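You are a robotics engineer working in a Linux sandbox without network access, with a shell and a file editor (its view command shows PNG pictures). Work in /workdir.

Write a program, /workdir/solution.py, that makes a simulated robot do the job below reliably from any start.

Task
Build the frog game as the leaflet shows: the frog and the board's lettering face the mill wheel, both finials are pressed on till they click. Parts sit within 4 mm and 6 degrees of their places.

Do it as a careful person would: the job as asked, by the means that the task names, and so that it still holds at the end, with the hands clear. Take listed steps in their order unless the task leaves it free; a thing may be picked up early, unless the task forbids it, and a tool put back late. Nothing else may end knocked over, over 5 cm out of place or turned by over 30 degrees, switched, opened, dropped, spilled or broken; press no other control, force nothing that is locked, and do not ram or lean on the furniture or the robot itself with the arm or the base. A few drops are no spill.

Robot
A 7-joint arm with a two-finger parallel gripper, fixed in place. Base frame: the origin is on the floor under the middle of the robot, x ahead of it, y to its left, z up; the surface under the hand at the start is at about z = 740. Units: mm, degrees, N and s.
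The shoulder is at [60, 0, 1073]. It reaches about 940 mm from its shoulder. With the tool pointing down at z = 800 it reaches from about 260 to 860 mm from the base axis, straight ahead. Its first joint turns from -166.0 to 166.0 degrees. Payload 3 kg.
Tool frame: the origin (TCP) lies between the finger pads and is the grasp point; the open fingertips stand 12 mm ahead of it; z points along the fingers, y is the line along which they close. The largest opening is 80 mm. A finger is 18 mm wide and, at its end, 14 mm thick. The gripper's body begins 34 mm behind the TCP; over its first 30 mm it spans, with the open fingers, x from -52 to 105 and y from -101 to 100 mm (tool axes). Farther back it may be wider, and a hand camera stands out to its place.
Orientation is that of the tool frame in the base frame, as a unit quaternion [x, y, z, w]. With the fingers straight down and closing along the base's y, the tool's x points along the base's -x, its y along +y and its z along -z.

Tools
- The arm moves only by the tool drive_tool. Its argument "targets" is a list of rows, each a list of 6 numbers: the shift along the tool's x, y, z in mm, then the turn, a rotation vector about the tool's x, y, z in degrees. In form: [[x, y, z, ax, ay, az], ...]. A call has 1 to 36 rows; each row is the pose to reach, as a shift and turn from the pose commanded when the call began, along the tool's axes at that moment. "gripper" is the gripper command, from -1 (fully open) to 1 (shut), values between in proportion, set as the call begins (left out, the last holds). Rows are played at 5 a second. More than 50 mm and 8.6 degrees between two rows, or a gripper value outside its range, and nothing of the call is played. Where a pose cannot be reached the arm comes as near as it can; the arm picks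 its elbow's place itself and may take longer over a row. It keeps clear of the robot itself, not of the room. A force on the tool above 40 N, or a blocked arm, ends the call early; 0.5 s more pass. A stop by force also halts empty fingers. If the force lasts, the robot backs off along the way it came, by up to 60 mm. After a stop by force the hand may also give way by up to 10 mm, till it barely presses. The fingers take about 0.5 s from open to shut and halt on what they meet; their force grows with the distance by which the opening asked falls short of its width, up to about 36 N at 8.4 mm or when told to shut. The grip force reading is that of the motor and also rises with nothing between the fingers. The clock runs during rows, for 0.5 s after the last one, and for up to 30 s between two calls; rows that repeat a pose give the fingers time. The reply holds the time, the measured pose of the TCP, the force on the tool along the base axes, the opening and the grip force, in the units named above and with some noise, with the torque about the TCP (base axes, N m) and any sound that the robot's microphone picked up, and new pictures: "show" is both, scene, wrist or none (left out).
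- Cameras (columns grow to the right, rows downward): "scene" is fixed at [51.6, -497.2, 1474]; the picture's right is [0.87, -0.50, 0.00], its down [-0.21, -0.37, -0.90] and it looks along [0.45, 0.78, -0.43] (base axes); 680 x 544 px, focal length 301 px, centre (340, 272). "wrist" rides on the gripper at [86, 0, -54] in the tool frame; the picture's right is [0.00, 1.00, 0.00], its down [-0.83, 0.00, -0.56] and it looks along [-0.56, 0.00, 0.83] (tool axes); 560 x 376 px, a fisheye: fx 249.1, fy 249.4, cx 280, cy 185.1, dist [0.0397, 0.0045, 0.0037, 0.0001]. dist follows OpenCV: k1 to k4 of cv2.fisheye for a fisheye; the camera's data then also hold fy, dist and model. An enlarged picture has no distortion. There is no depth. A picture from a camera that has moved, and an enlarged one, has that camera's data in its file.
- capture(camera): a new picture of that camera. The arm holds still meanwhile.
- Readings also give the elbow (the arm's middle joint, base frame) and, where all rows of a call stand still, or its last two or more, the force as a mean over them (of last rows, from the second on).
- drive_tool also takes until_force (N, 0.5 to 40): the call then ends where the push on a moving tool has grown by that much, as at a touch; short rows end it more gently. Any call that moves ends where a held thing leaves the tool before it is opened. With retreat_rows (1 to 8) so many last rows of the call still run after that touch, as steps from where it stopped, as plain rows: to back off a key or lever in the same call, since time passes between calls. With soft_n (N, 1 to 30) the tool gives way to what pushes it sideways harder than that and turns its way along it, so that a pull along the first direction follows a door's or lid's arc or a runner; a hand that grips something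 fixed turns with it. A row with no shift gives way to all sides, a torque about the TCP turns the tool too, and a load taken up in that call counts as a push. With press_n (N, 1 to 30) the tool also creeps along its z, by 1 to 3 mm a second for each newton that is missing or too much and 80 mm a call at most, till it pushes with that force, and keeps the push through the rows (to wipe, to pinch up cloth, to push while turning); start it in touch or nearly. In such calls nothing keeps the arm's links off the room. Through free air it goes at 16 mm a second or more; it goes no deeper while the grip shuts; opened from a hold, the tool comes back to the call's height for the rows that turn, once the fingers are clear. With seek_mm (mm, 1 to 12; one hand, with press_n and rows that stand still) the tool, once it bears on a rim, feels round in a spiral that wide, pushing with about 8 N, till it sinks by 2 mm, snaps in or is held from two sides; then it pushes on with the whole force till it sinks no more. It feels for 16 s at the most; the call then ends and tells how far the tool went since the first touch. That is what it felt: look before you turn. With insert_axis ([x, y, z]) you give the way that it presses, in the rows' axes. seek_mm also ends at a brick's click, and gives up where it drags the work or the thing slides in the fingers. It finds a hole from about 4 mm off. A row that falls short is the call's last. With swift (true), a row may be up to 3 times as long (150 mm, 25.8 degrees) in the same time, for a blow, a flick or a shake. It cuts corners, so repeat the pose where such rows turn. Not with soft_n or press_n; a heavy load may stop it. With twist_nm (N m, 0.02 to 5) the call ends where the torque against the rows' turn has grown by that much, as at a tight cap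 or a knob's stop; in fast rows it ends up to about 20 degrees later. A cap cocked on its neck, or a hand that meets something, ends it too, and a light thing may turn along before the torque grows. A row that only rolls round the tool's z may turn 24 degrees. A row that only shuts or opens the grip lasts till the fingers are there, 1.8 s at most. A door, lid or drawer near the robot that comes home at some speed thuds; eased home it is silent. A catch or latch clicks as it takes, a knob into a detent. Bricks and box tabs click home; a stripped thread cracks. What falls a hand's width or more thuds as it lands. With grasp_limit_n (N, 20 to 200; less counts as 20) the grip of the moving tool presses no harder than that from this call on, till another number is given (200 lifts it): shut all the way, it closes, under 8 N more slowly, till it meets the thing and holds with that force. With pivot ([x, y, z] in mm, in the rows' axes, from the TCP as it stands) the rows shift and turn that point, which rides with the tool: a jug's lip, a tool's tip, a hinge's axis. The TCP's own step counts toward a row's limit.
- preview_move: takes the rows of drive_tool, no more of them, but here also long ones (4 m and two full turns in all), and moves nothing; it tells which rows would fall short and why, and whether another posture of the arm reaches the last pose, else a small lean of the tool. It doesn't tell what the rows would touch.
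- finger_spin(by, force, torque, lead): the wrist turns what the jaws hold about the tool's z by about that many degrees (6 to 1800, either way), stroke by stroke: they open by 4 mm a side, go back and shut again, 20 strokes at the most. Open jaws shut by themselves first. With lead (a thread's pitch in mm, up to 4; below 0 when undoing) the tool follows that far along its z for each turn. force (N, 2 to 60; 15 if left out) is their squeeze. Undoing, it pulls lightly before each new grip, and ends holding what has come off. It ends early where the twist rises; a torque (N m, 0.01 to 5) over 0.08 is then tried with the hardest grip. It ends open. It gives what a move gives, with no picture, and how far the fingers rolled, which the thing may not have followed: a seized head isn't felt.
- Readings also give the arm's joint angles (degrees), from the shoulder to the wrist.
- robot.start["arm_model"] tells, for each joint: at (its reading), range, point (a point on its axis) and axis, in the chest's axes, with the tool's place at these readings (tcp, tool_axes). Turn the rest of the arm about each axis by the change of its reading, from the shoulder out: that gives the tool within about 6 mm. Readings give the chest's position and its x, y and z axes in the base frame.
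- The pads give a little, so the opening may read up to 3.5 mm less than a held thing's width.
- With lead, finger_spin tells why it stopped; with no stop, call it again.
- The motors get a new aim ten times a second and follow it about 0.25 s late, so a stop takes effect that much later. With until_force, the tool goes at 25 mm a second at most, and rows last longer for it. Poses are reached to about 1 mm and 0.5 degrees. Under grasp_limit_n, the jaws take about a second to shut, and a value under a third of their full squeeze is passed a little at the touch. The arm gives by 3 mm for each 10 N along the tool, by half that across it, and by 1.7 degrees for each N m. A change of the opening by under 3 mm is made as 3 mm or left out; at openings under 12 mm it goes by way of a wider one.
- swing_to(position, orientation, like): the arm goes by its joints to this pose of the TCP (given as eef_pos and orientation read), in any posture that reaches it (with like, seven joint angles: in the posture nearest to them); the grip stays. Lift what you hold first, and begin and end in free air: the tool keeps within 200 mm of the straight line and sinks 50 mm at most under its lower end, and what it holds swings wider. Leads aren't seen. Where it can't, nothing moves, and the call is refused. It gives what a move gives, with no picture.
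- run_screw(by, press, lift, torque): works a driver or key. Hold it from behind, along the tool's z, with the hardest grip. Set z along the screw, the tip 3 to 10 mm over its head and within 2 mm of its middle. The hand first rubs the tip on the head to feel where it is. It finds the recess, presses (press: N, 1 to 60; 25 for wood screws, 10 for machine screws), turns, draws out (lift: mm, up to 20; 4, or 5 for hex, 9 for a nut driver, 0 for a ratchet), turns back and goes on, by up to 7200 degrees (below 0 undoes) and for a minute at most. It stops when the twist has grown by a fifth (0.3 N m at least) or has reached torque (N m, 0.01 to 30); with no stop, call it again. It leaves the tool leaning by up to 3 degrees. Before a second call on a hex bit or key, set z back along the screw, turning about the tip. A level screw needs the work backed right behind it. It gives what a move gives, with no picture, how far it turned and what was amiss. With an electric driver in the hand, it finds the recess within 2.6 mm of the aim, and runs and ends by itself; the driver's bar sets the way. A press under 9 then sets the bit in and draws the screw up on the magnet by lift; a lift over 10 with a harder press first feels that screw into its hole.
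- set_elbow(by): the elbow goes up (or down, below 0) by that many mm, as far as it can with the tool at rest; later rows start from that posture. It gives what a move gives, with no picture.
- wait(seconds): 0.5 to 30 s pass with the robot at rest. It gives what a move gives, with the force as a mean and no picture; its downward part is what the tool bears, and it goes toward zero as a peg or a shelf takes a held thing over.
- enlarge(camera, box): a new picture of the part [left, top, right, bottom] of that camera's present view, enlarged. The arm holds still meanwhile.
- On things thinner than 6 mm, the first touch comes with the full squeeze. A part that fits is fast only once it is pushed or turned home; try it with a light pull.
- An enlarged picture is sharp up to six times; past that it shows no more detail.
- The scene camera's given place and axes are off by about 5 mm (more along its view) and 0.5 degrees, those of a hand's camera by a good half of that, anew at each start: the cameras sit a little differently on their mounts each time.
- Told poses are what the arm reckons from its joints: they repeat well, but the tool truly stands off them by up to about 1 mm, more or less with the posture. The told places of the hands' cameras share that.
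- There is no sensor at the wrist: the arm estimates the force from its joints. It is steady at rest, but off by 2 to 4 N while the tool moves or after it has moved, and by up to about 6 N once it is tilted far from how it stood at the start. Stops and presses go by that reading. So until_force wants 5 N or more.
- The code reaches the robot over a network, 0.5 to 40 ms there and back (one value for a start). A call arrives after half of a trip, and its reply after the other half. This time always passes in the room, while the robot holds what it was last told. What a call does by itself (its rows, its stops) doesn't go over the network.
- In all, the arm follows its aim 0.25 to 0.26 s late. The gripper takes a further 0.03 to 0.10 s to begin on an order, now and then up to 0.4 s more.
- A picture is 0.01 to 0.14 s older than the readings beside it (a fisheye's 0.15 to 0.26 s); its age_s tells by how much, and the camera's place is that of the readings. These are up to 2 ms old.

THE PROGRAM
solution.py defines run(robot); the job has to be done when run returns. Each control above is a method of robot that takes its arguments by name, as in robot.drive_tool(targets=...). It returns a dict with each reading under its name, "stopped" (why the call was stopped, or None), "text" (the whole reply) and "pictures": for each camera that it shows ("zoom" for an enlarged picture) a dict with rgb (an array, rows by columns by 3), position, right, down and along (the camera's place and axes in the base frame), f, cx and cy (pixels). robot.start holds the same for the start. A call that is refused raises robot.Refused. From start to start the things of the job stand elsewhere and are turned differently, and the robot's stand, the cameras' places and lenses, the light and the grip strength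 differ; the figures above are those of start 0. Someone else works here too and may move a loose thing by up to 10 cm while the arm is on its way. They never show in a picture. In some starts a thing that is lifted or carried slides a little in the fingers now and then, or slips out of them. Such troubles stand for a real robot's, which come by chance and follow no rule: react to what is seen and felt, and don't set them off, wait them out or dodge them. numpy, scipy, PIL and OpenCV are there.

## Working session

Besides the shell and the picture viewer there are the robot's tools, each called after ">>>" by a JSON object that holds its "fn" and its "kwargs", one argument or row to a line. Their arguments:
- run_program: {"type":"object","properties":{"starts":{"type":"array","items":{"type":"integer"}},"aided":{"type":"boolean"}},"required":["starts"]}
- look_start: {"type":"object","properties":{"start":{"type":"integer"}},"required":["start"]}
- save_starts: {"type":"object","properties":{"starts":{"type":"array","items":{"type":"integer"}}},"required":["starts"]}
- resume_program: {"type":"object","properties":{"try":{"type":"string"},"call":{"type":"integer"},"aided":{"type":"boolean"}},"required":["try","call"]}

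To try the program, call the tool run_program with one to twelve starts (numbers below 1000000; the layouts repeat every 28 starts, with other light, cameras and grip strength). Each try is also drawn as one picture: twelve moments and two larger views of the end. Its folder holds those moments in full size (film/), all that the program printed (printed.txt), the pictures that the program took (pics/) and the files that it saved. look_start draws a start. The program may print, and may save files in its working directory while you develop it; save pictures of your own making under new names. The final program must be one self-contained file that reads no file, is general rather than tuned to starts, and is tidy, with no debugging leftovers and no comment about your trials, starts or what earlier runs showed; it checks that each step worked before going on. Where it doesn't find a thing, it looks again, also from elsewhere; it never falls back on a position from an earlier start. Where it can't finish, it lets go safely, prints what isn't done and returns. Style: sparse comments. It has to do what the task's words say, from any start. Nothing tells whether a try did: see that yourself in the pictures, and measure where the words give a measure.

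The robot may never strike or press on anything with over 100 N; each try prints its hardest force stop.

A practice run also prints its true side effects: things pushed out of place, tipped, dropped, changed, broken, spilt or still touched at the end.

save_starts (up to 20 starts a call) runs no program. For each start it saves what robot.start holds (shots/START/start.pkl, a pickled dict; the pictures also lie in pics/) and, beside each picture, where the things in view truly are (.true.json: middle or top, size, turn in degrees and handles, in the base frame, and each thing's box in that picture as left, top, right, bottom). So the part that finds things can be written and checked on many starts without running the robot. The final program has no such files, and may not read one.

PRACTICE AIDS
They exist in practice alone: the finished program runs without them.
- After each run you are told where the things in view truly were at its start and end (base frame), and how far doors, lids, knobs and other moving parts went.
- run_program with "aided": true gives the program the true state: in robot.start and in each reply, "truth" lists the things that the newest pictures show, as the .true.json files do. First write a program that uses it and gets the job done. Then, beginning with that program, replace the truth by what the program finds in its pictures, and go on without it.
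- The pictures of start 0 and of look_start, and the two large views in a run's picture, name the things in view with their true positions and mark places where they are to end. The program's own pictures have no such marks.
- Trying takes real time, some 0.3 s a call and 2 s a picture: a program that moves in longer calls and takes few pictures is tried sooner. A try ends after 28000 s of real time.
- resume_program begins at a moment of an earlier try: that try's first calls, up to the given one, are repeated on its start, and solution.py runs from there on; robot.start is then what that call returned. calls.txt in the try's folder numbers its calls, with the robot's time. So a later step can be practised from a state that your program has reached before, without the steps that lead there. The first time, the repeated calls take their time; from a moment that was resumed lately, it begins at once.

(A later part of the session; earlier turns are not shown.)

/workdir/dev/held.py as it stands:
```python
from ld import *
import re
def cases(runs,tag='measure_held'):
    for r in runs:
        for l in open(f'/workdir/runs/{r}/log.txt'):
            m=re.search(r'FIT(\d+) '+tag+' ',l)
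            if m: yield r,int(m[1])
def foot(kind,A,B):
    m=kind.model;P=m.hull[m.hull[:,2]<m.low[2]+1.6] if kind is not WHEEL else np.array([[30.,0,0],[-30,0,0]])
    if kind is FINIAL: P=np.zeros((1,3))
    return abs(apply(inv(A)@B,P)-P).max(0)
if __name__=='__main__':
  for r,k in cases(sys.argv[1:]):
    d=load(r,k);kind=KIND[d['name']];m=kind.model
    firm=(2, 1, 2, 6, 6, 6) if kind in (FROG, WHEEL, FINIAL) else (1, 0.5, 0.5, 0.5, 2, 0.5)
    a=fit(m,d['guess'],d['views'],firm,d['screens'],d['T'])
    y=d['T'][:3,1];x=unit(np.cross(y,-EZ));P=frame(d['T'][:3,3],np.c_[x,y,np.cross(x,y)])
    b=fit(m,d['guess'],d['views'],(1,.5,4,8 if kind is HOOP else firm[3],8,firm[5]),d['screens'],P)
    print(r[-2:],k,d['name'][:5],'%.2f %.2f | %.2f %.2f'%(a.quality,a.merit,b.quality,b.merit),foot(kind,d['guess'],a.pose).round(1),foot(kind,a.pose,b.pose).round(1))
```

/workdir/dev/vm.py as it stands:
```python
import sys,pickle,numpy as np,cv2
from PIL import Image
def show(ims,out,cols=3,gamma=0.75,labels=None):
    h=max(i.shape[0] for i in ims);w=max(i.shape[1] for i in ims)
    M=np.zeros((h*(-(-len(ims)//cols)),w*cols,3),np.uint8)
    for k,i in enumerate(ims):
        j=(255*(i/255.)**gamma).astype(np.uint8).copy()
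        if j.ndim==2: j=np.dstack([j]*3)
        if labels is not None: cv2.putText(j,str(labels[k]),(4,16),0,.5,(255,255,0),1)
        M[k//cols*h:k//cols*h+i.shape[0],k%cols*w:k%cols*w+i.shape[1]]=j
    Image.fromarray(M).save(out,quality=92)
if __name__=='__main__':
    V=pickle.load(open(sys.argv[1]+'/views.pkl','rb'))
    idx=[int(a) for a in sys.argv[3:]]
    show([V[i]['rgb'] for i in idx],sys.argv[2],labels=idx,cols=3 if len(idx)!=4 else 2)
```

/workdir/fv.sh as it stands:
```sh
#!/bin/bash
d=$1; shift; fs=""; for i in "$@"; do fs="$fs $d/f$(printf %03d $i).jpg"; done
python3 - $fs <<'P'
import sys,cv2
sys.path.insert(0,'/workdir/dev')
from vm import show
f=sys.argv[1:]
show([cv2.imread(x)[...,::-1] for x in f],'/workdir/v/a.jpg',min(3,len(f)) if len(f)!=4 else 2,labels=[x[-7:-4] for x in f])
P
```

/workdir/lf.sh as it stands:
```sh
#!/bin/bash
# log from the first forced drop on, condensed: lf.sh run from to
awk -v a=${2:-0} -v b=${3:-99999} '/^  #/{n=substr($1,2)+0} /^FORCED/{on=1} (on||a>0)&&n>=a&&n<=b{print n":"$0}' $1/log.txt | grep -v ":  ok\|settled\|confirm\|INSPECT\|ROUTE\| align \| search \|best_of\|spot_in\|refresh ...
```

>>> {"fn": "run_program", "kwargs": {
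  "starts": [60,61,62,63],
  "aided": true
}}

```text
start 60: the program ran to its end; ended at 1185 s after 881 calls; force stops 0; side effects: fg back on the floor; fg back was dropped, not set down; fg side2 was dropped, not set down; fg side1 was dropped, not set down; picture: runs/036_start60/film.png
truly, at the start (base frame, mm): game table middle [297.0, 618.0, 791.0], turned 139.0 degrees; corner post middle [514.0, 499.0, 808.0], turned -20.0 degrees; hoop middle [504.0, 444.0, 779.0], turned -20.0 degrees; corner post middle [570.0, 479.0, 808.0], turned -20.0 degrees; hoop middle [588.0, 413.0, 779.0], turned -20.0 degrees; back board middle [30.0, 825.0, 807.0], turned 40.0 degrees; side board middle [64.0, 785.0, 794.0], turned -50.0 degrees; side board middle [97.0, 746.0, 794.0], turned -50.0 degrees; frog middle [352.0, 372.0, 777.0], turned 138.0 degrees; mill wheel middle [331.0, 296.0, 754.0], turned -43.0 degrees; finial middle [504.0, 314.0, 754.0], turned 152.0 degrees; finial middle [416.0, 227.0, 754.0], turned 120.0 degrees
truly, at the end (base frame, mm): game table middle [297.0, 618.0, 791.0], turned 139.0 degrees; corner post middle [337.0, 462.0, 853.0], turned -41.0 degrees; hoop middle [504.0, 444.0, 779.0], turned -20.0 degrees; corner post middle [137.0, 634.0, 853.0], turned 139.0 degrees; hoop middle [588.0, 413.0, 779.0], turned -20.0 degrees; side board middle [122.0, 701.0, 746.0], turned 129.0 degrees; side board middle [397.0, 532.0, 856.0], turned 139.0 degrees; frog middle [352.0, 372.0, 777.0], turned 138.0 degrees; mill wheel middle [331.0, 296.0, 754.0], turned -43.0 degrees; finial middle [504.0, 314.0, 754.0], turned 152.0 degrees; finial middle [416.0, 227.0, 754.0], turned 120.0 degrees; leaflet middle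 [489.0, 838.0, 873.0], turned -49.0 degrees; post holder middle [557.0, 457.0, 751.0], turned -20.0 degrees
[175] back board: it slipped out of the fingers
[234] back board: its lettering can't be seen
[258] back board: its lettering can't be seen
[282] back board: its lettering can't be seen
[306] back board: its lettering can't be seen
[330] back board: its lettering can't be seen
[354] back board: its lettering can't be seen
[378] back board: its lettering can't be seen
[378] GAVE UP back board
[397] side board: it slipped out of the fingers
[445] side board: it slipped out of the fingers
[593] side board: it is not where it was
[619] side board: it slipped out of the fingers
[680] side board: the fingers did not close on it
[687] side board: it is not where it was
[774] side board: it is not where it was
[826] side board: the fingers did not close on it
[833] side board: it is not where it was
[869] side board: there is no way to get at it
[869] GAVE UP side board
[881] Not done: frog, mill wheel, hoop, hoop, back board, side board, finial, finial.
[881] end 1185s real 1021s cpu 231s

start 61: the program ran to its end; ended at 1382 s after 860 calls; force stops 0; side effects: fg side2 on the floor; picture: runs/036_start61/film.png
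truly, at the start (base frame, mm): game table middle [297.0, 533.0, 791.0], turned 44.0 degrees; corner post middle [599.0, 424.0, 808.0], turned -48.0 degrees; hoop middle [565.0, 380.0, 779.0], turned -48.0 degrees; corner post middle [639.0, 379.0, 808.0], turned -48.0 degrees; hoop middle [625.0, 312.0, 779.0], turned -48.0 degrees; back board middle [132.0, 762.0, 807.0], turned 24.0 degrees; side board middle [153.0, 715.0, 794.0], turned -66.0 degrees; side board middle [174.0, 667.0, 794.0], turned -66.0 degrees; frog middle [519.0, 481.0, 777.0], turned 72.0 degrees; mill wheel middle [555.0, 68.0, 754.0], turned -87.0 degrees; finial middle [515.0, 166.0, 754.0], turned 154.0 degrees; finial middle [676.0, 237.0, 754.0], turned 165.0 degrees; board rack middle [153.0, 715.0, 753.0], turned -66.0 degrees
truly, at the end (base frame, mm): game table middle [297.0, 533.0, 791.0], turned 44.0 degrees; corner post middle [138.0, 507.0, 853.0], turned -136.0 degrees; hoop middle [565.0, 380.0, 779.0], turned -48.0 degrees; corner post middle [328.0, 690.0, 853.0], turned 44.0 degrees; hoop middle [625.0, 312.0, 779.0], turned -48.0 degrees; back board middle [232.0, 598.0, 869.0], turned 44.0 degrees; side board middle [295.0, 532.0, 836.0], turned -46.0 degrees; frog middle [519.0, 481.0, 777.0], turned 72.0 degrees; mill wheel middle [555.0, 68.0, 754.0], turned -87.0 degrees; finial middle [515.0, 166.0, 754.0], turned 154.0 degrees; finial middle [676.0, 237.0, 754.0], turned 165.0 degrees; board rack middle [159.0, 714.0, 753.0], turned -66.0 degrees; leaflet middle [624.0, 667.0, 873.0], turned -35.0 degrees
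[156] back board: it slipped out of the fingers
[253] side board: it is not where it was
[282] side board: it slipped out of the fingers
[458] side board: it is not where it was
[551] side board: there is no way to get at it
[588] side board: it is not where it was
[588] GAVE UP side board
[597] side board: it is not where it was
[626] side board: it slipped out of the fingers
[689] side board: the fingers did not close on it
[710] side board: the fingers did not close on it
[732] side board: the fingers did not close on it
[757] side board: it slipped out of the fingers
[822] side board: there is no place to put it
[822] GAVE UP side board
[839] Not done: frog, mill wheel, hoop, hoop, side board, side board, finial, finial.
[839] end 1382s real 1233s cpu 407s

start 62: the program ran to its end; ended at 585 s after 452 calls; force stops 0; side effects: fg side2 was dropped, not set down; fg side1 was dropped, not set down; fg back was dropped, not set down; picture: runs/036_start62/film.png
truly, at the start (base frame, mm): game table middle [382.0, 575.0, 791.0], turned 27.0 degrees; corner post middle [673.0, 467.0, 808.0], turned -46.0 degrees; hoop middle [641.0, 422.0, 779.0], turned -46.0 degrees; corner post middle [715.0, 424.0, 808.0], turned -46.0 degrees; hoop middle [703.0, 357.0, 779.0], turned -46.0 degrees; back board middle [174.0, 804.0, 807.0], turned 29.0 degrees; side board middle [200.0, 758.0, 794.0], turned -61.0 degrees; side board middle [225.0, 713.0, 794.0], turned -61.0 degrees; frog middle [558.0, 207.0, 777.0], turned 54.0 degrees; mill wheel middle [752.0, 199.0, 754.0], turned -31.0 degrees; finial middle [664.0, 270.0, 754.0], turned -157.0 degrees; finial middle [439.0, 348.0, 754.0], turned 82.0 degrees
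truly, at the end (base frame, mm): game table middle [382.0, 576.0, 791.0], turned 27.0 degrees; corner post middle [223.0, 599.0, 853.0], turned 27.0 degrees; hoop middle [641.0, 422.0, 779.0], turned -46.0 degrees; corner post middle [459.0, 717.0, 853.0], turned 27.0 degrees; hoop middle [703.0, 357.0, 779.0], turned -46.0 degrees; back board middle [341.0, 659.0, 869.0], turned 26.0 degrees; side board middle [352.0, 979.0, 763.0], turned 2.0 degrees; side board middle [264.0, 516.0, 856.0], turned 27.0 degrees; frog middle [558.0, 207.0, 777.0], turned 54.0 degrees; mill wheel middle [752.0, 199.0, 754.0], turned -31.0 degrees; finial middle [664.0, 270.0, 754.0], turned -157.0 degrees; finial middle [439.0, 348.0, 754.0], turned 82.0 degrees; board rack middle [200.0, 758.0, 753.0], turned -61.0 degrees; leaflet middle [574.0, 849.0, 873.0], turned -48.0 degrees
[138] back board: it slipped out of the fingers
[260] side board: it slipped out of the fingers
[376] side board: it slipped out of the fingers
[413] side board: there is no way to get at it
[438] side board: there is no way to get at it
[438] GAVE UP side board
[452] Not done: frog, mill wheel, hoop, hoop, side board, finial, finial.
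[452] end 585s real 564s cpu 114s

start 63: the program ran to its end; ended at 692 s after 546 calls; force stops 0; side effects: none; picture: runs/036_start63/film.png
truly, at the start (base frame, mm): game table middle [354.0, 464.0, 791.0], turned -54.0 degrees; corner post middle [514.0, 292.0, 808.0], turned -38.0 degrees; hoop middle [488.0, 243.0, 779.0], turned -38.0 degrees; corner post middle [561.0, 256.0, 808.0], turned -38.0 degrees; hoop middle [559.0, 188.0, 779.0], turned -38.0 degrees; back board middle [85.0, 666.0, 807.0], turned 78.0 degrees; side board middle [136.0, 655.0, 794.0], turned -12.0 degrees; side board middle [187.0, 644.0, 794.0], turned -12.0 degrees; frog middle [260.0, 290.0, 777.0], turned 81.0 degrees; mill wheel middle [761.0, 185.0, 754.0], turned 131.0 degrees; finial middle [587.0, 69.0, 754.0], turned -77.0 degrees; finial middle [490.0, 120.0, 754.0], turned 129.0 degrees; post holder middle [542.0, 239.0, 751.0], turned -38.0 degrees
truly, at the end (base frame, mm): game table middle [354.0, 464.0, 791.0], turned -54.0 degrees; corner post middle [351.0, 624.0, 853.0], turned -143.0 degrees; hoop middle [488.0, 243.0, 779.0], turned -38.0 degrees; corner post middle [506.0, 412.0, 853.0], turned 36.0 degrees; hoop middle [559.0, 188.0, 779.0], turned -38.0 degrees; back board middle [428.0, 519.0, 869.0], turned -54.0 degrees; side board middle [432.0, 358.0, 856.0], turned -54.0 degrees; side board middle [276.0, 570.0, 856.0], turned -54.0 degrees; frog middle [260.0, 290.0, 777.0], turned 81.0 degrees; mill wheel middle [761.0, 185.0, 754.0], turned 131.0 degrees; finial middle [587.0, 69.0, 754.0], turned -77.0 degrees; finial middle [490.0, 120.0, 754.0], turned 129.0 degrees; leaflet middle [562.0, 663.0, 873.0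], turned -56.0 degrees; post holder middle [542.0, 239.0, 751.0], turned -38.0 degrees; board rack middle [124.0, 659.0, 753.0], turned -12.0 degrees
[166] back board: it slipped out of the fingers
[241] back board: the hand met something on its way to it
[251] back board: the hand met something on its way to it
[264] back board: the hand met something on its way to it
[274] back board: the hand met something on its way to it
[329] side board: it slipped out of the fingers
[413] side board: it is not where it was
[442] side board: it slipped out of the fingers
[546] Not done: frog, mill wheel, hoop, hoop, finial, finial.
[546] end 692s real 654s cpu 131s
```

```bash
cd /workdir && f() { ./lf.sh $1 $2 $3 175 | grep -v "LOOK_\|m_stand\|np.float\|PICK\|LODGE\|> (0.0" | sed -E 's/ d \[[^]]*\]//; s/array//g; s/stopped in.*/STOP/; s/ drive//; s/^[0-9]*: #/#/' | awk '/FIT[0-9]* m /{if(l){l=0;next} l=1} {print}'; }; f runs/036_start60 445 833; echo; f runs/036_start63 200 290
```

```text
#445 495s 2 {'gripper': 0.5} [26.4, 607.0, 789.5] F [1.7, 1.4, -0.8] g 19.9 
445:PRINT side: it slipped out of the fingers
#457 514s 2 {'gripper': -1.0} [498.2, 278.7, 1075.9] F [1.6, 2.9, -0.9] g 80.0 
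485: -> (11.3, ([ -0. , -57.3, 36.8]), ([-0. , 0.02, -1. ]), ([ 0., -1., -0.]), 39, 'AX56', 'game table', ([398., 532., 810.])) 0.5s
496: FIT91 m side q=0.67 n=846 [ 78. 681. 760.] -41/66 tr [-0.5 -1.6 0. ] -42/67
#501 575s 2 {'gripper': 1.0} [44.7, 635.6, 770.6] F [-0.2, 0.2, 9.2] g 20.7 
504: FIT94 m_held side q=0.60 n=255 [ 58. 700. 800.] -40/10 tr [-0.8 -0.7 0.9] -41/12
504:SLID from 0.18 n=236 True
511: FIT96 m_held side q=0.53 n=89 [398. 533. 977.] 139/0 tr [0.7 1.4 0.2] 139/1
#519 601s 36 {'until_force': 7} [435.4, 576.1, 872.0] F [0.1, 0.9, 0.3] g 7.0 STOP
520:SHOW side
522: FIT97 m_held side q=0.60 n=286 [ 53. 728. 987.] 169/1 tr [ 0.3 0.7 -0.1] 169/0
529: FIT99 m_held side q=0.54 n=86 [398. 532. 976.] 139/0 tr [0.2 1. 0.5] 139/1
#537 629s 36 {'until_force': 7} [434.3, 575.5, 869.9] F [-0.1, 3.1, 0.3] g 7.0 STOP
540: FIT101 m_held side q=0.60 n=86 [398. 532. 976.] 139/0 tr [0.5 1.3 1.1] 139/0
#548 644s 36 {'until_force': 7} [434.6, 576.8, 871.7] F [0.8, 1.8, -1.1] g 7.0 STOP
551: FIT103 m_held side q=0.59 n=86 [397. 532. 977.] 139/0 tr [0.6 1. 0.4] 139/0
#559 659s 35 {'until_force': 7} [436.0, 574.7, 870.1] F [-0.2, 3.0, -0.6] g 7.4 STOP
560:SHOW side
562: FIT104 m_held side q=0.59 n=290 [ 54. 730. 988.] 169/1 tr [ 0.4 1.2 -0.5] 169/1
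569: FIT106 m_held side q=0.53 n=87 [398. 532. 976.] 140/1 tr [-0. 1.7 1.2] 139/1
#577 687s 36 {'until_force': 7} [434.9, 574.9, 864.9] F [0.9, 1.3, 1.3] g 7.0 STOP
#578 688s 2 {'gripper': 0.57} [434.9, 574.9, 864.8] F [1.1, 1.5, 1.2] g 17.2 
580: -> (0.5, ([-0., 12., 58.]), ([ 0. , 0.14, -0.99]), ([ 0., -1., -0.]), 22, 0.0, 'game table', ([197., 705., 810.])) 0.2s
585: -> (0.3, ([ 0., 12., 58.]), ([-0., 0., -1.]), ([-0., -1., -0.]), 22, 0.0, 'game table', ([197., 705., 810.])) 0.2s
#590 709s 8 {'gripper': 0.45} [43.3, 786.2, 860.8] F [0.4, 1.4, -0.2] g 22.2 
591: FIT111 m side q=0.24 n=192 [ 53. 795. 793.] 131/0 tr [-6.8 0.8 0.5] -48/8
591:PRINT side: it is not where it was
599: -> (1.1, ([-0., 12., 58.]), ([ 0. , 0.28, -0.96]), ([0., 1., 0.]), 22, 0.0, 'game table', ([197., 705., 810.])) 0.2s
#604 724s 9 {'gripper': 0.45} [55.2, 806.3, 859.9] F [0.1, 1.5, 1.1] g 22.2 
#611 730s 2 {'gripper': 1.0} [54.9, 806.2, 805.2] F [2.7, 1.9, 0.0] g 7.8 
613: FIT122 m_held side q=0.58 n=230 [ 44. 800. 816.] -48/8 tr [-0.1 -0.9 1. ] -48/9
#617 736s 2 {'gripper': 0.55} [89.6, 778.1, 902.8] F [1.5, 2.7, -1.3] g 17.9 
#618 737s 2 {'gripper': 1.0} [89.7, 778.0, 902.6] F [2.3, 2.6, -0.5] g 0.0 
618:FORCED side 6 27
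#619 738s 2 {'gripper': 0.5} [89.7, 778.0, 902.6] F [2.4, 2.5, -0.6] g 19.9 
619:PRINT side: it slipped out of the fingers
#631 760s 2 {'gripper': -1.0} [498.2, 278.5, 1075.4] F [0.3, 5.5, 0.4] g 80.0 
659: -> (13.8, ([ 0. , -77.3, 25. ]), ([ 0. , 0.04, -1. ]), ([0., 1., 0.]), 43, 'AX56', 'game table', ([198., 705., 810.])) 0.5s
672: FIT143 m side q=0.72 n=878 [ 70. 748. 770.] -69/89 tr [-0.8 -0.5 0. ] 129/90
#677 824s 2 {'gripper': 1.0} [-6.9, 733.1, 776.9] F [-0.5, 0.9, 4.5] g 0.0 
#679 828s 2 {'gripper': -0.07} [-0.9, 716.3, 800.9] F [-1.7, 2.0, -1.4] g 42.1 
680:PRINT side: the fingers did not close on it
680: -> (13.9, ([ 0. , -77.3, 25. ]), ([ 0. , 0.04, -1. ]), ([ 0., -1., -0.]), 43, 'AX56', 'game table', ([198., 705., 810.])) 0.6s
686: FIT146 m side q=0.59 n=927 [ 70. 747. 770.] -71/89 tr [-29.8 49.5 0. ] -42/90
686:PRINT side: it is not where it was
#699 864s 2 {'gripper': -1.0} [498.9, 278.6, 1075.7] F [2.6, 2.2, -0.8] g 80.0 
724: -> (11.9, ([ -0. , -69.7, 28.1]), ([-0. , 0.67, -0.74]), ([0., 1., 1.]), 36, 'AX56', 'board rack', ([ 34., 778., 747.])) 10.7s
730: FIT161 m side q=0.72 n=929 [ 41. 798. 770.] -35/89 tr [-1.3 -1. 0.4] -42/90
#735 933s 2 {'gripper': 1.0} [-19.9, 757.4, 781.7] F [-1.5, 2.2, 7.1] g 19.5 
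739: FIT164 m_held side q=0.04 n=253 [ 41. 840. 866.] -87/51 tr [2.5 7.7 1.3] -85/46
739: -> (0.4, ([ -4.4, -72.8, 29.9]), ([-0.02, 0.67, -0.74]), ([-0., 1., 1.]), 0, 0.0, 'board rack', ([ 34., 778., 747.])) 0.0s
746: FIT166 m_held side q=0.27 n=332 [ 37. 781. 852.] -47/12 tr [ -4.5 5.5 -12.7] -45/9
746:SLID from 0.06 n=351 True
746: -> (0.4, ([ -4.1, -80.9, 33.3]), ([-0.01, 0.5 , -0.86]), ([-0., 1., 1.]), 0, 0.0, 'board rack', ([ 67., 742., 747.])) 9.2s
755: FIT168 m_held side q=0.33 n=335 [ 77. 751. 838.] -52/2 tr [-14.9 -5. -12.2] -51/3
755:SLID from 0.24 n=383 True
#763 972s 20 {'until_force': 7} [-8.4, 687.2, 781.8] F [-2.0, -1.2, 2.4] g 7.4 STOP
#764 973s 2 {'gripper': 0.57} [-7.0, 686.8, 781.5] F [-0.1, 0.7, -0.8] g 17.6 
765: -> (0.4, ([-0., 12., 58.]), ([ 0., 0., -1.]), ([-0., -1., -0.]), 22, 0.0, 'game table', ([198., 705., 810.])) 0.2s
#771 987s 8 {'gripper': 0.45} [76.2, 749.8, 859.9] F [-0.7, 2.8, 0.9] g 22.6 
772: FIT175 m side q=0.04 n=212 [ 72. 745. 793.] -51/0 tr [ 14.3 -73.5 -46.5] 119/96
772:PRINT side: it is not where it was
#786 1008s 2 {'gripper': -1.0} [498.5, 279.2, 1076.2] F [1.6, 2.9, -1.7] g 80.0 
811: -> (8.6, ([-12.9, -56.8, 24.3]), ([0.61, 0.75, 0.24]), ([-1., 1., 0.]), 67, 0.0, 'board rack', ([ 13., 832., 833.])) 12.7s
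#816 1073s 13 {'gripper': -0.67} [35.2, 642.1, 813.9] F [0.4, -0.2, 1.4] g 67.1 
817: FIT190 m side q=0.78 n=236 [ 87. 673. 747.] 118/95 tr [-0.7 -1. 0.3] 119/96
#822 1080s 6 {'until_force': 6} [33.7, 642.0, 757.2] F [1.1, 0.4, 2.1] g 67.1 STOP
#824 1082s 2 {'gripper': 1.0} [33.6, 642.4, 757.8] F [1.2, 1.6, 1.8] g 0.0 
#825 1083s 2 {'gripper': -0.67} [33.6, 642.4, 757.8] F [1.1, 1.5, 1.7] g 66.7 
826:PRINT side: the fingers did not close on it
826: -> (8.5, ([-12.9, -56.8, 24.2]), ([0.61, 0.75, 0.24]), ([-1., 1., 0.]), 67, 0.0, 'board rack', ([ 46., 792., 833.])) 12.3s
#831 1104s 12 {'gripper': -0.67} [35.0, 642.4, 814.4] F [-0.5, 1.8, 1.7] g 66.7 
832: FIT193 m side q=0.06 n=236 [ 88. 673. 747.] 117/95 tr [34.1 27.9 -0.6] 129/96
832:PRINT side: it is not where it was

202:READ_BOARD back
229: -> (2.5, ([ 0., 0., 99.]), ([-0.28, 0. , -0.96]), ([-1., -0., 0.]), 22, 0.0, 'game table', ([428., 518., 810.])) 0.4s
#236 312s 7 {'gripper': 0.45} [145.0, 658.6, 894.3] F [1.6, -0.4, 1.5] g 21.6 
237: FIT70 m back q=0.72 n=1255 [129. 660. 803.] 83/23 tr [-0.3 0.3 0.2] 83/23
#240 316s 7 {'until_force': 9} [146.4, 657.9, 872.4] F [2.2, 1.6, 1.4] g 21.6 STOP
241:PRINT back: the hand met something on its way to it
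241: -> (2.4, ([ 0., 0., 99.]), ([-0.28, 0. , -0.96]), ([-1., -0., 0.]), 22, 0.0, 'game table', ([428., 518., 810.])) 0.4s
#246 324s 7 {'gripper': 0.45} [145.4, 657.3, 893.7] F [1.3, -0.3, 1.8] g 21.6 
247: FIT73 m back q=0.57 n=1253 [129. 660. 803.] 83/23 tr [-2.3 2.2 0.3] 83/23
#250 328s 7 {'until_force': 9} [142.6, 660.2, 873.1] F [1.9, 1.6, 1.1] g 21.6 STOP
251:PRINT back: the hand met something on its way to it
251: -> (2.6, ([-50., -0., 94.]), ([-0.28, 0. , -0.96]), ([-1., -0., 0.]), 22, 0.0, 'game table', ([428., 518., 810.])) 0.4s
254: -> (2.6, ([-0., -0., 99.]), ([-0.28, 0. , -0.96]), ([-1., -0., 0.]), 22, 0.0, 'game table', ([428., 518., 810.])) 0.4s
#259 339s 7 {'gripper': 0.45} [142.5, 660.4, 895.0] F [2.7, 0.1, 0.7] g 21.6 
260: FIT78 m back q=0.56 n=1278 [129. 660. 803.] 83/23 tr [-4.3 3.2 0.3] 83/23
#263 343s 7 {'until_force': 9} [140.3, 661.1, 870.3] F [3.1, 0.7, 0.3] g 21.6 STOP
264:PRINT back: the hand met something on its way to it
264: -> (2.5, ([ 0., 0., 99.]), ([-0.28, 0. , -0.96]), ([-1., -0., 0.]), 22, 0.0, 'game table', ([428., 518., 810.])) 0.4s
#269 350s 7 {'gripper': 0.45} [140.4, 660.8, 893.9] F [2.5, 1.0, 0.9] g 21.6 
270: FIT81 m back q=0.43 n=1267 [129. 660. 803.] 83/23 tr [-8.2 5. 0.5] 82/23
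#273 355s 7 {'until_force': 9} [136.2, 663.4, 873.5] F [2.5, 0.5, 0.7] g 21.6 STOP
274:PRINT back: the hand met something on its way to it
274: -> (2.6, ([-50., 0., 94.]), ([-0.28, 0. , -0.96]), ([-1., -0., 0.]), 22, 0.0, 'game table', ([428., 518., 810.])) 0.4s
277: -> (2.6, ([-50., 0., 94.]), ([-0.28, 0. , -0.96]), ([-1., -0., 0.]), 22, 0.0, 'game table', ([428., 518., 810.])) 0.4s
#282 366s 8 {'gripper': 0.45} [127.8, 613.9, 889.4] F [2.2, 0.4, 1.0] g 21.6 
283: FIT87 m back q=0.22 n=1208 [120. 665. 808.] 83/26 tr [-4.4 0.9 -4.8] 82/23
#288 372s 2 {'gripper': 1.0} [129.9, 614.3, 840.6] F [0.5, 0.0, 2.1] g 7.7 
290: FIT90 m_held back q=0.64 n=104 [118. 665. 827.] 83/27 tr [-0.1 1.1 -1.1] 82/26
290:SLID from 0.48 n=98 False
290: -> (0.1, ([-49.8, -0.3, 99.2]), ([-0.28, -0.01, -0.96]), ([-1., 0., 0.]), 0, 0.0, 'game table', ([428., 518., 810.])) 0.0s
```

```bash
cd /workdir && cat > lc.sh <<'E'
#!/bin/bash
./lf.sh $1 $2 $3 175 | grep -v "LOOK_\|m_stand\|np.float\|PICK\|LODGE\|> (0.0\|'gripper': -\|'gripper': 0\|LET_GO" | sed -E "s/ d \[[^]]*\]//; s/array//g; s/stopped in.*/STOP/; s/ drive//; s/^[0-9]*: #([0-9]*) [0-9]*s/#\1/; s/'gripper': 1.0/G/; s/'until_force': //; s/\(\[/[/g; s/\]\)/]/g; s/ *, */,/g" | awk '/FIT[0-9]* m /{if(l){l=0;next} l=1} !/FIT/{l=0} {print}'
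E
chmod +x lc.sh; ./lc.sh runs/036_start61 282 830 | cut -c1-120; cat dev/mh.py
```

```text
282:PRINT side: it slipped out of the fingers
323: -> None 32.9s
323:NUDGE side
333: FIT93 m side q=0.60 n=662 [161. 723. 775.] 114/157 tr [-12.3 -3.7 19.4] -66/8
337: FIT96 m side q=0.64 n=731 [159. 722. 774.] 114/158 tr [-10.2 -2.7 20.1] -66/8
382: -> None 37.0s
382:NUDGE side
385: FIT116 m side q=0.54 n=557 [169. 711. 774.] 112/157 tr [-11.8 -8.9 19.5] -68/8
389: FIT119 m side q=0.49 n=542 [165. 709. 773.] 113/157 tr [-7.9 -7.4 20.9] -68/8
437: REFUSED swing_to it found no way there; nothing moved
439: REFUSED swing_to it found no way there; nothing moved
442: REFUSED swing_to it found no way there; nothing moved
445: REFUSED swing_to it found no way there; nothing moved
448: REFUSED swing_to it found no way there; nothing moved
451: -> (13.5,[ 0.,70.2,80. ],[-0.,0.,-1.],[ 0.,1.,-0.],36,'AX56','board rack',[136.,759.,748.]) 20.4s
451: REFUSED swing_to it found no way there; nothing moved
457: FIT145 m side q=0.29 n=976 [-298. 173. 745.] -150/79 tr [450.1 541.3 48.6] -67/8
457:PRINT side: it is not where it was
483: REFUSED swing_to it found no way there; nothing moved
485: REFUSED swing_to it found no way there; nothing moved
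487: REFUSED swing_to it found no way there; nothing moved
491: REFUSED swing_to it found no way there; nothing moved
492: REFUSED swing_to it found no way there; nothing moved
500: REFUSED swing_to it found no way there; nothing moved
505: REFUSED swing_to it found no way there; nothing moved
510: REFUSED swing_to it found no way there; nothing moved
515: REFUSED swing_to it found no way there; nothing moved
516: REFUSED swing_to it found no way there; nothing moved
529: REFUSED swing_to it found no way there; nothing moved
530: REFUSED swing_to it found no way there; nothing moved
539: REFUSED swing_to it found no way there; nothing moved
549:NUDGE side
549:PRINT side: there is no way to get at it
577: REFUSED swing_to it found no way there; nothing moved
579: -> (10.3,[ 0.,-67.1,31.4],[-0.,0.88,-0.47],[ 0.,-0.,-1.],36,'AX42','game table',[202.,441.,810.]) 0.4s
581: REFUSED swing_to it found no way there; nothing moved
587: FIT180 m side q=0.18 n=476 [-609. 214. 734.] 52/86 tr [761. 499.5 60.1] -67/8
587:PRINT side: it is not where it was
587:PRINT GAVE UP side
587: -> (0.4,[ 0.,12.,58.],[-0.,0.,-1.],[-0.,-1.,-0.],22,0.0,'game table',[392.,625.,811.]) 0.2s
595: FIT185 m side q=0.25 n=192 [157. 712. 793.] -66/0 tr [-4.7 2.2 0.6] -67/8
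595:PRINT side: it is not where it was
606: -> (0.7,[ 0.,12.,58.],[-0.,0.,-1.],[ 0.,-1.,-0.],22,0.0,'game table',[392.,625.,811.]) 0.2s
612: FIT195 m side q=0.42 n=230 [151. 715. 793.] -66/7 tr [ 0.9 -1.2 0.6] -67/8
#618 2 {G} [161.8,720.4,805.2] F [-0.1,-0.4,0.6] g 7.7 
620: FIT196 m_held side q=0.72 n=219 [150. 718. 817.] -66/7 tr [ 1. 0.1 -0.3] -67/8
#625 2 {G} [189.4,711.2,995.0] F [-1.7,-0.7,0.0] g 0.0 
625:FORCED side 7 22
626:PRINT side: it slipped out of the fingers
667: -> (8.1,[ 0.,-67.1,31.4],[-0.,0.88,-0.47],[-0.,0.,1.],36,'AX42','game table',[392.,625.,811.]) 0.8s
680: FIT219 m side q=0.70 n=964 [103. 701. 772.] 21/89 tr [ 0. -1.2 0.3] 23/89
#685 2 {G} [47.1,658.9,790.9] F [-0.6,2.1,1.2] g 0.0 
689:PRINT side: the fingers did not close on it
689: -> (7.9,[ 0.,-49.6,39.7],[-0.,0.66,-0.75],[-0.,1.,1.],36,'AX42','game table',[392.,625.,811.]) 0.7s
695: FIT222 m side q=0.61 n=952 [103. 701. 771.] 25/89 tr [ 2.2 6.8 -0.5] 23/87
695: -> (8.4,[ 0.,-69.7,28.1],[-0.,0.67,-0.74],[-0.,1.,1.],34,'AX42','game table',[392.,625.,811.]) 0.7s
702: FIT226 m side q=0.15 n=898 [107. 717. 771.] 34/89 tr [-1.9 -9. -0.3] 23/87
#707 2 {G} [60.8,667.8,792.4] F [-0.5,1.8,-1.1] g 0.0 
710:PRINT side: the fingers did not close on it
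710: -> (8.4,[ 0.,-69.7,28.1],[ 0.,0.67,-0.74],[-0.,1.,1.],34,'AX42','game table',[392.,625.,811.]) 0.7s
716: FIT230 m side q=0.11 n=880 [111. 721. 771.] 30/88 tr [ -1.8 -15.8 -0.2] 24/85
716: -> (8.1,[ 0.,-67.1,31.4],[-0.,0.88,-0.47],[-0.,0.,1.],36,'AX42','game table',[392.,625.,811.]) 0.8s
723: FIT234 m side q=0.19 n=942 [107. 708. 772.] 23/84 tr [ 1.8 -3.3 -0.7] 24/85
#728 2 {G} [71.9,646.2,787.3] F [-0.5,0.8,-0.3] g 0.0 
732:PRINT side: the fingers did not close on it
732: -> (7.7,[ 0.,-53.2,37.6],[ 0.,0.36,-0.93],[-0.,1.,0.],34,'AX42','game table',[392.,625.,811.]) 0.8s
738: FIT237 m side q=0.08 n=898 [108. 708. 772.] 26/85 tr [ 2.4 4. -1.5] 24/82
738: -> (7.9,[ 0.,-53.2,37.6],[ 0.,0.36,-0.93],[-0.,1.,0.],34,'AX42','game table',[392.,625.,811.]) 0.7s
745: FIT241 m side q=0.15 n=837 [108. 723. 772.] 28/82 tr [ 1.8 -11.2 -1.7] 24/82
#750 2 {G} [91.9,666.6,787.9] F [0.6,1.6,3.7] g 13.9 
753: FIT245 m_held side q=0.73 n=250 [136. 721. 847.] 4/39 tr [0.5 0.3 1. ] 4/40
753:SLID from 0.12 n=316 True
753: -> (0.8,[ 0.8,-50.4,53.9],[ 0.,-0.01,-1. ],[ 0.,1.,-0.],0,0.0,'game table',[392.,625.,811.]) 0.0s
757:PRINT side: it slipped out of the fingers
798: -> (18.1,[-12.2,-14.,34.1],[ 0.94,-0.34,-0. ],[-0.,-1.,0.],80,0.0,None,[373.,257.,744.]) 30.2s
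811: FIT266 m side q=0.71 n=956 [103. 724. 770.] 45/90 tr [ 0.7 -0.6 0.2] -15/90
#816 7 {6} [106.3,705.4,776.3] F [-0.7,0.4,-0.5] g 80.1 
#818 2 {G} [105.7,705.7,776.4] F [-0.6,0.3,-0.1] g 67.7 
820: FIT269 m_held side q=0.47 n=213 [103. 723. 794.] 25/90 tr [ 0.3 0.6 -0. ] -118/90
820: -> None 35.6s
820:PRINT side: there is no place to put it
820:PRINT GAVE UP side
#824 36 {7} [301.1,515.6,862.8] F [1.0,-0.2,-1.5] g 66.6 STOP
from pl import *
from held import cases
W={}
def one(r,k):
    d=load(r,k)
    b=W.get(r) or W.setdefault(r,world(int(r.split('start')[1])%28));sc=b.scene
    for t,(n,T) in zip(sc.fixtures+sc.parts,d['things']): t.carrier=None;t.local=T
    p=min((p for p in sc.known() if p.name==d['name']),key=lambda p:apart(p.pose,d['pose'])[0])
    b.arm.pose=d['T'];p.put(d['guess'],b.arm)
    slid=np.allclose(d['T']@d['gripped'],d['pose']);p.gripped=p.local if slid else d['gripped']
    sc.close_ups=lambda *a:d['views']
    t=time.time();ok=sc.measure_held(p);t=time.time()-t
    T=[t for t in d['truth'] if t['name']==p.name]
    if not T: return
    tr=min(T,key=lambda t:norm(t['centre']-p.middle))
    e0,e1=tr['centre']-apply(d['pose'],p.model.middle),tr['centre']-p.middle
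    return p.name,e0,e1,(angle(d['pose'][:3,2],EZ),angle(p.pose[:3,2],EZ),tr.get('tilt')),t,ok
if __name__=='__main__':
    n=0;tt=0
    for r,k in cases([x.split('/')[-1] for x in sys.argv[1:]]):
        if r.endswith('83') and k>70: continue
        o=one(r,k)
        if not o: continue
        n+=1;tt+=o[4]
        if norm(o[1]-o[2])>1 or norm(o[2])>3.5: print(r[-2:],k,o[0],o[1].round(1),o[2].round(1),np.round(o[3]),o[5],flush=True)
    print(n,tt/n)
```

```bash
cd /workdir && ./fv.sh runs/036_start60 164 166 168 190
```

```text
(no output)
```

View /workdir/v/a.jpg

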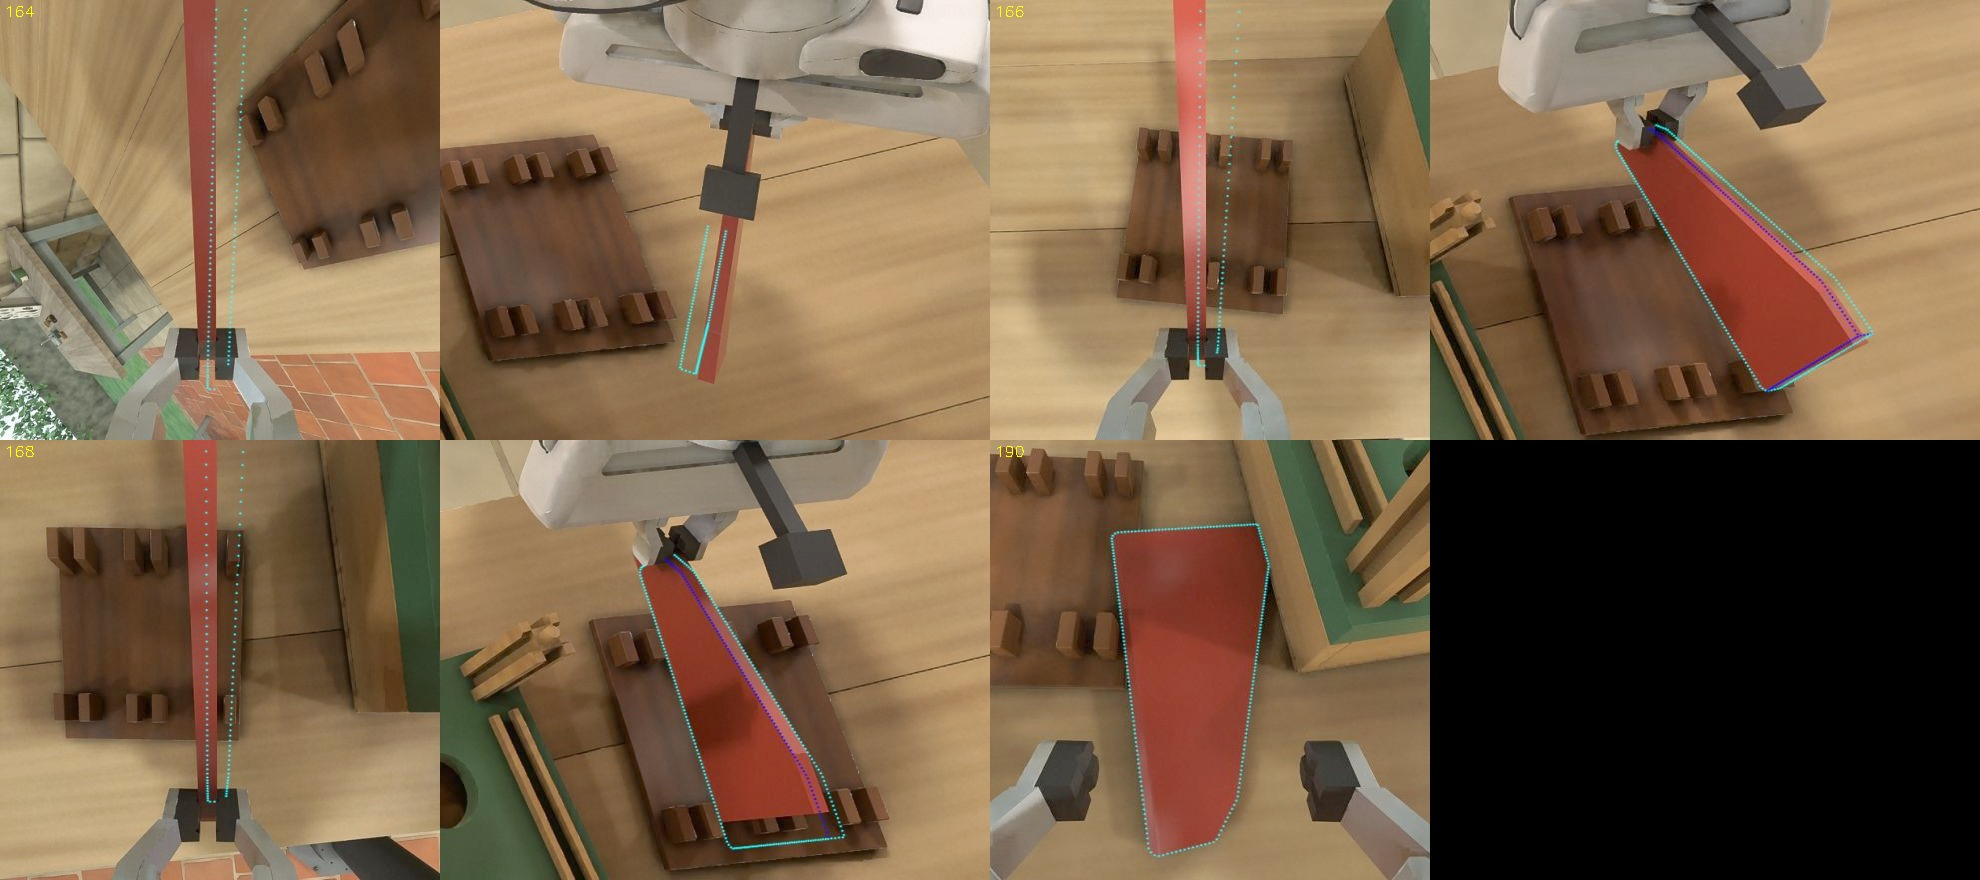

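```bash
cd /workdir && ls src && wc -l src/*.py && cat mk.sh && cat dev/ed.py && diff -rq src /tmp/src_v6
```

```text
a_geometry.py
b_parts.py
c_vision.py
d_kinematics.py
e_arm.py
f_scene.py
g_build.py
   258 src/a_geometry.py
   253 src/b_parts.py
   385 src/c_vision.py
    71 src/d_kinematics.py
    99 src/e_arm.py
   351 src/f_scene.py
   675 src/g_build.py
  2092 total
#!/bin/bash
cd /workdir; cat src/[a-z]_*.py > solution.py
[ "$1" = final ] || cat dev/trace.py $@ >> solution.py
python3 -c "
import time;t=time.time()
exec(open('/workdir/solution.py').read());print('ok',round(time.time()-t,1))"
import re,glob
def _f(k): return glob.glob(f'/workdir/src/{k}_*.py')[0] if len(k)==1 else '/workdir/'+k
def rep(k,a,b,n=1):
    s=open(_f(k)).read()
    assert s.count(a)==n or (n==0 and a in s),(k,a,s.count(a))
    open(_f(k),'w').write(s.replace(a,b))
def fn(k,name,text):
    """replace a def (top level or method) by text"""
    s=open(_f(k)).read()
    ms=list(re.finditer(r'^( *)def '+name+r'\(',s,re.M));assert len(ms)==1,(name,len(ms))
    m=ms[0];ind=len(m[1])
    e=re.compile(r'\n+ {0,%d}[^ \n]'%ind).search(s,m.end())
    end=e.start() if e else len(s.rstrip('\n'))
    start=m.start()
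    if not text.strip(): start=len(s[:start].rstrip('\n'))
    open(_f(k),'w').write(s[:start]+text.strip('\n')+s[end:])
Files src/a_geometry.py and /tmp/src_v6/a_geometry.py differ
Files src/b_parts.py and /tmp/src_v6/b_parts.py differ
Files src/e_arm.py and /tmp/src_v6/e_arm.py differ
Files src/f_scene.py and /tmp/src_v6/f_scene.py differ
Files src/g_build.py and /tmp/src_v6/g_build.py differ
```

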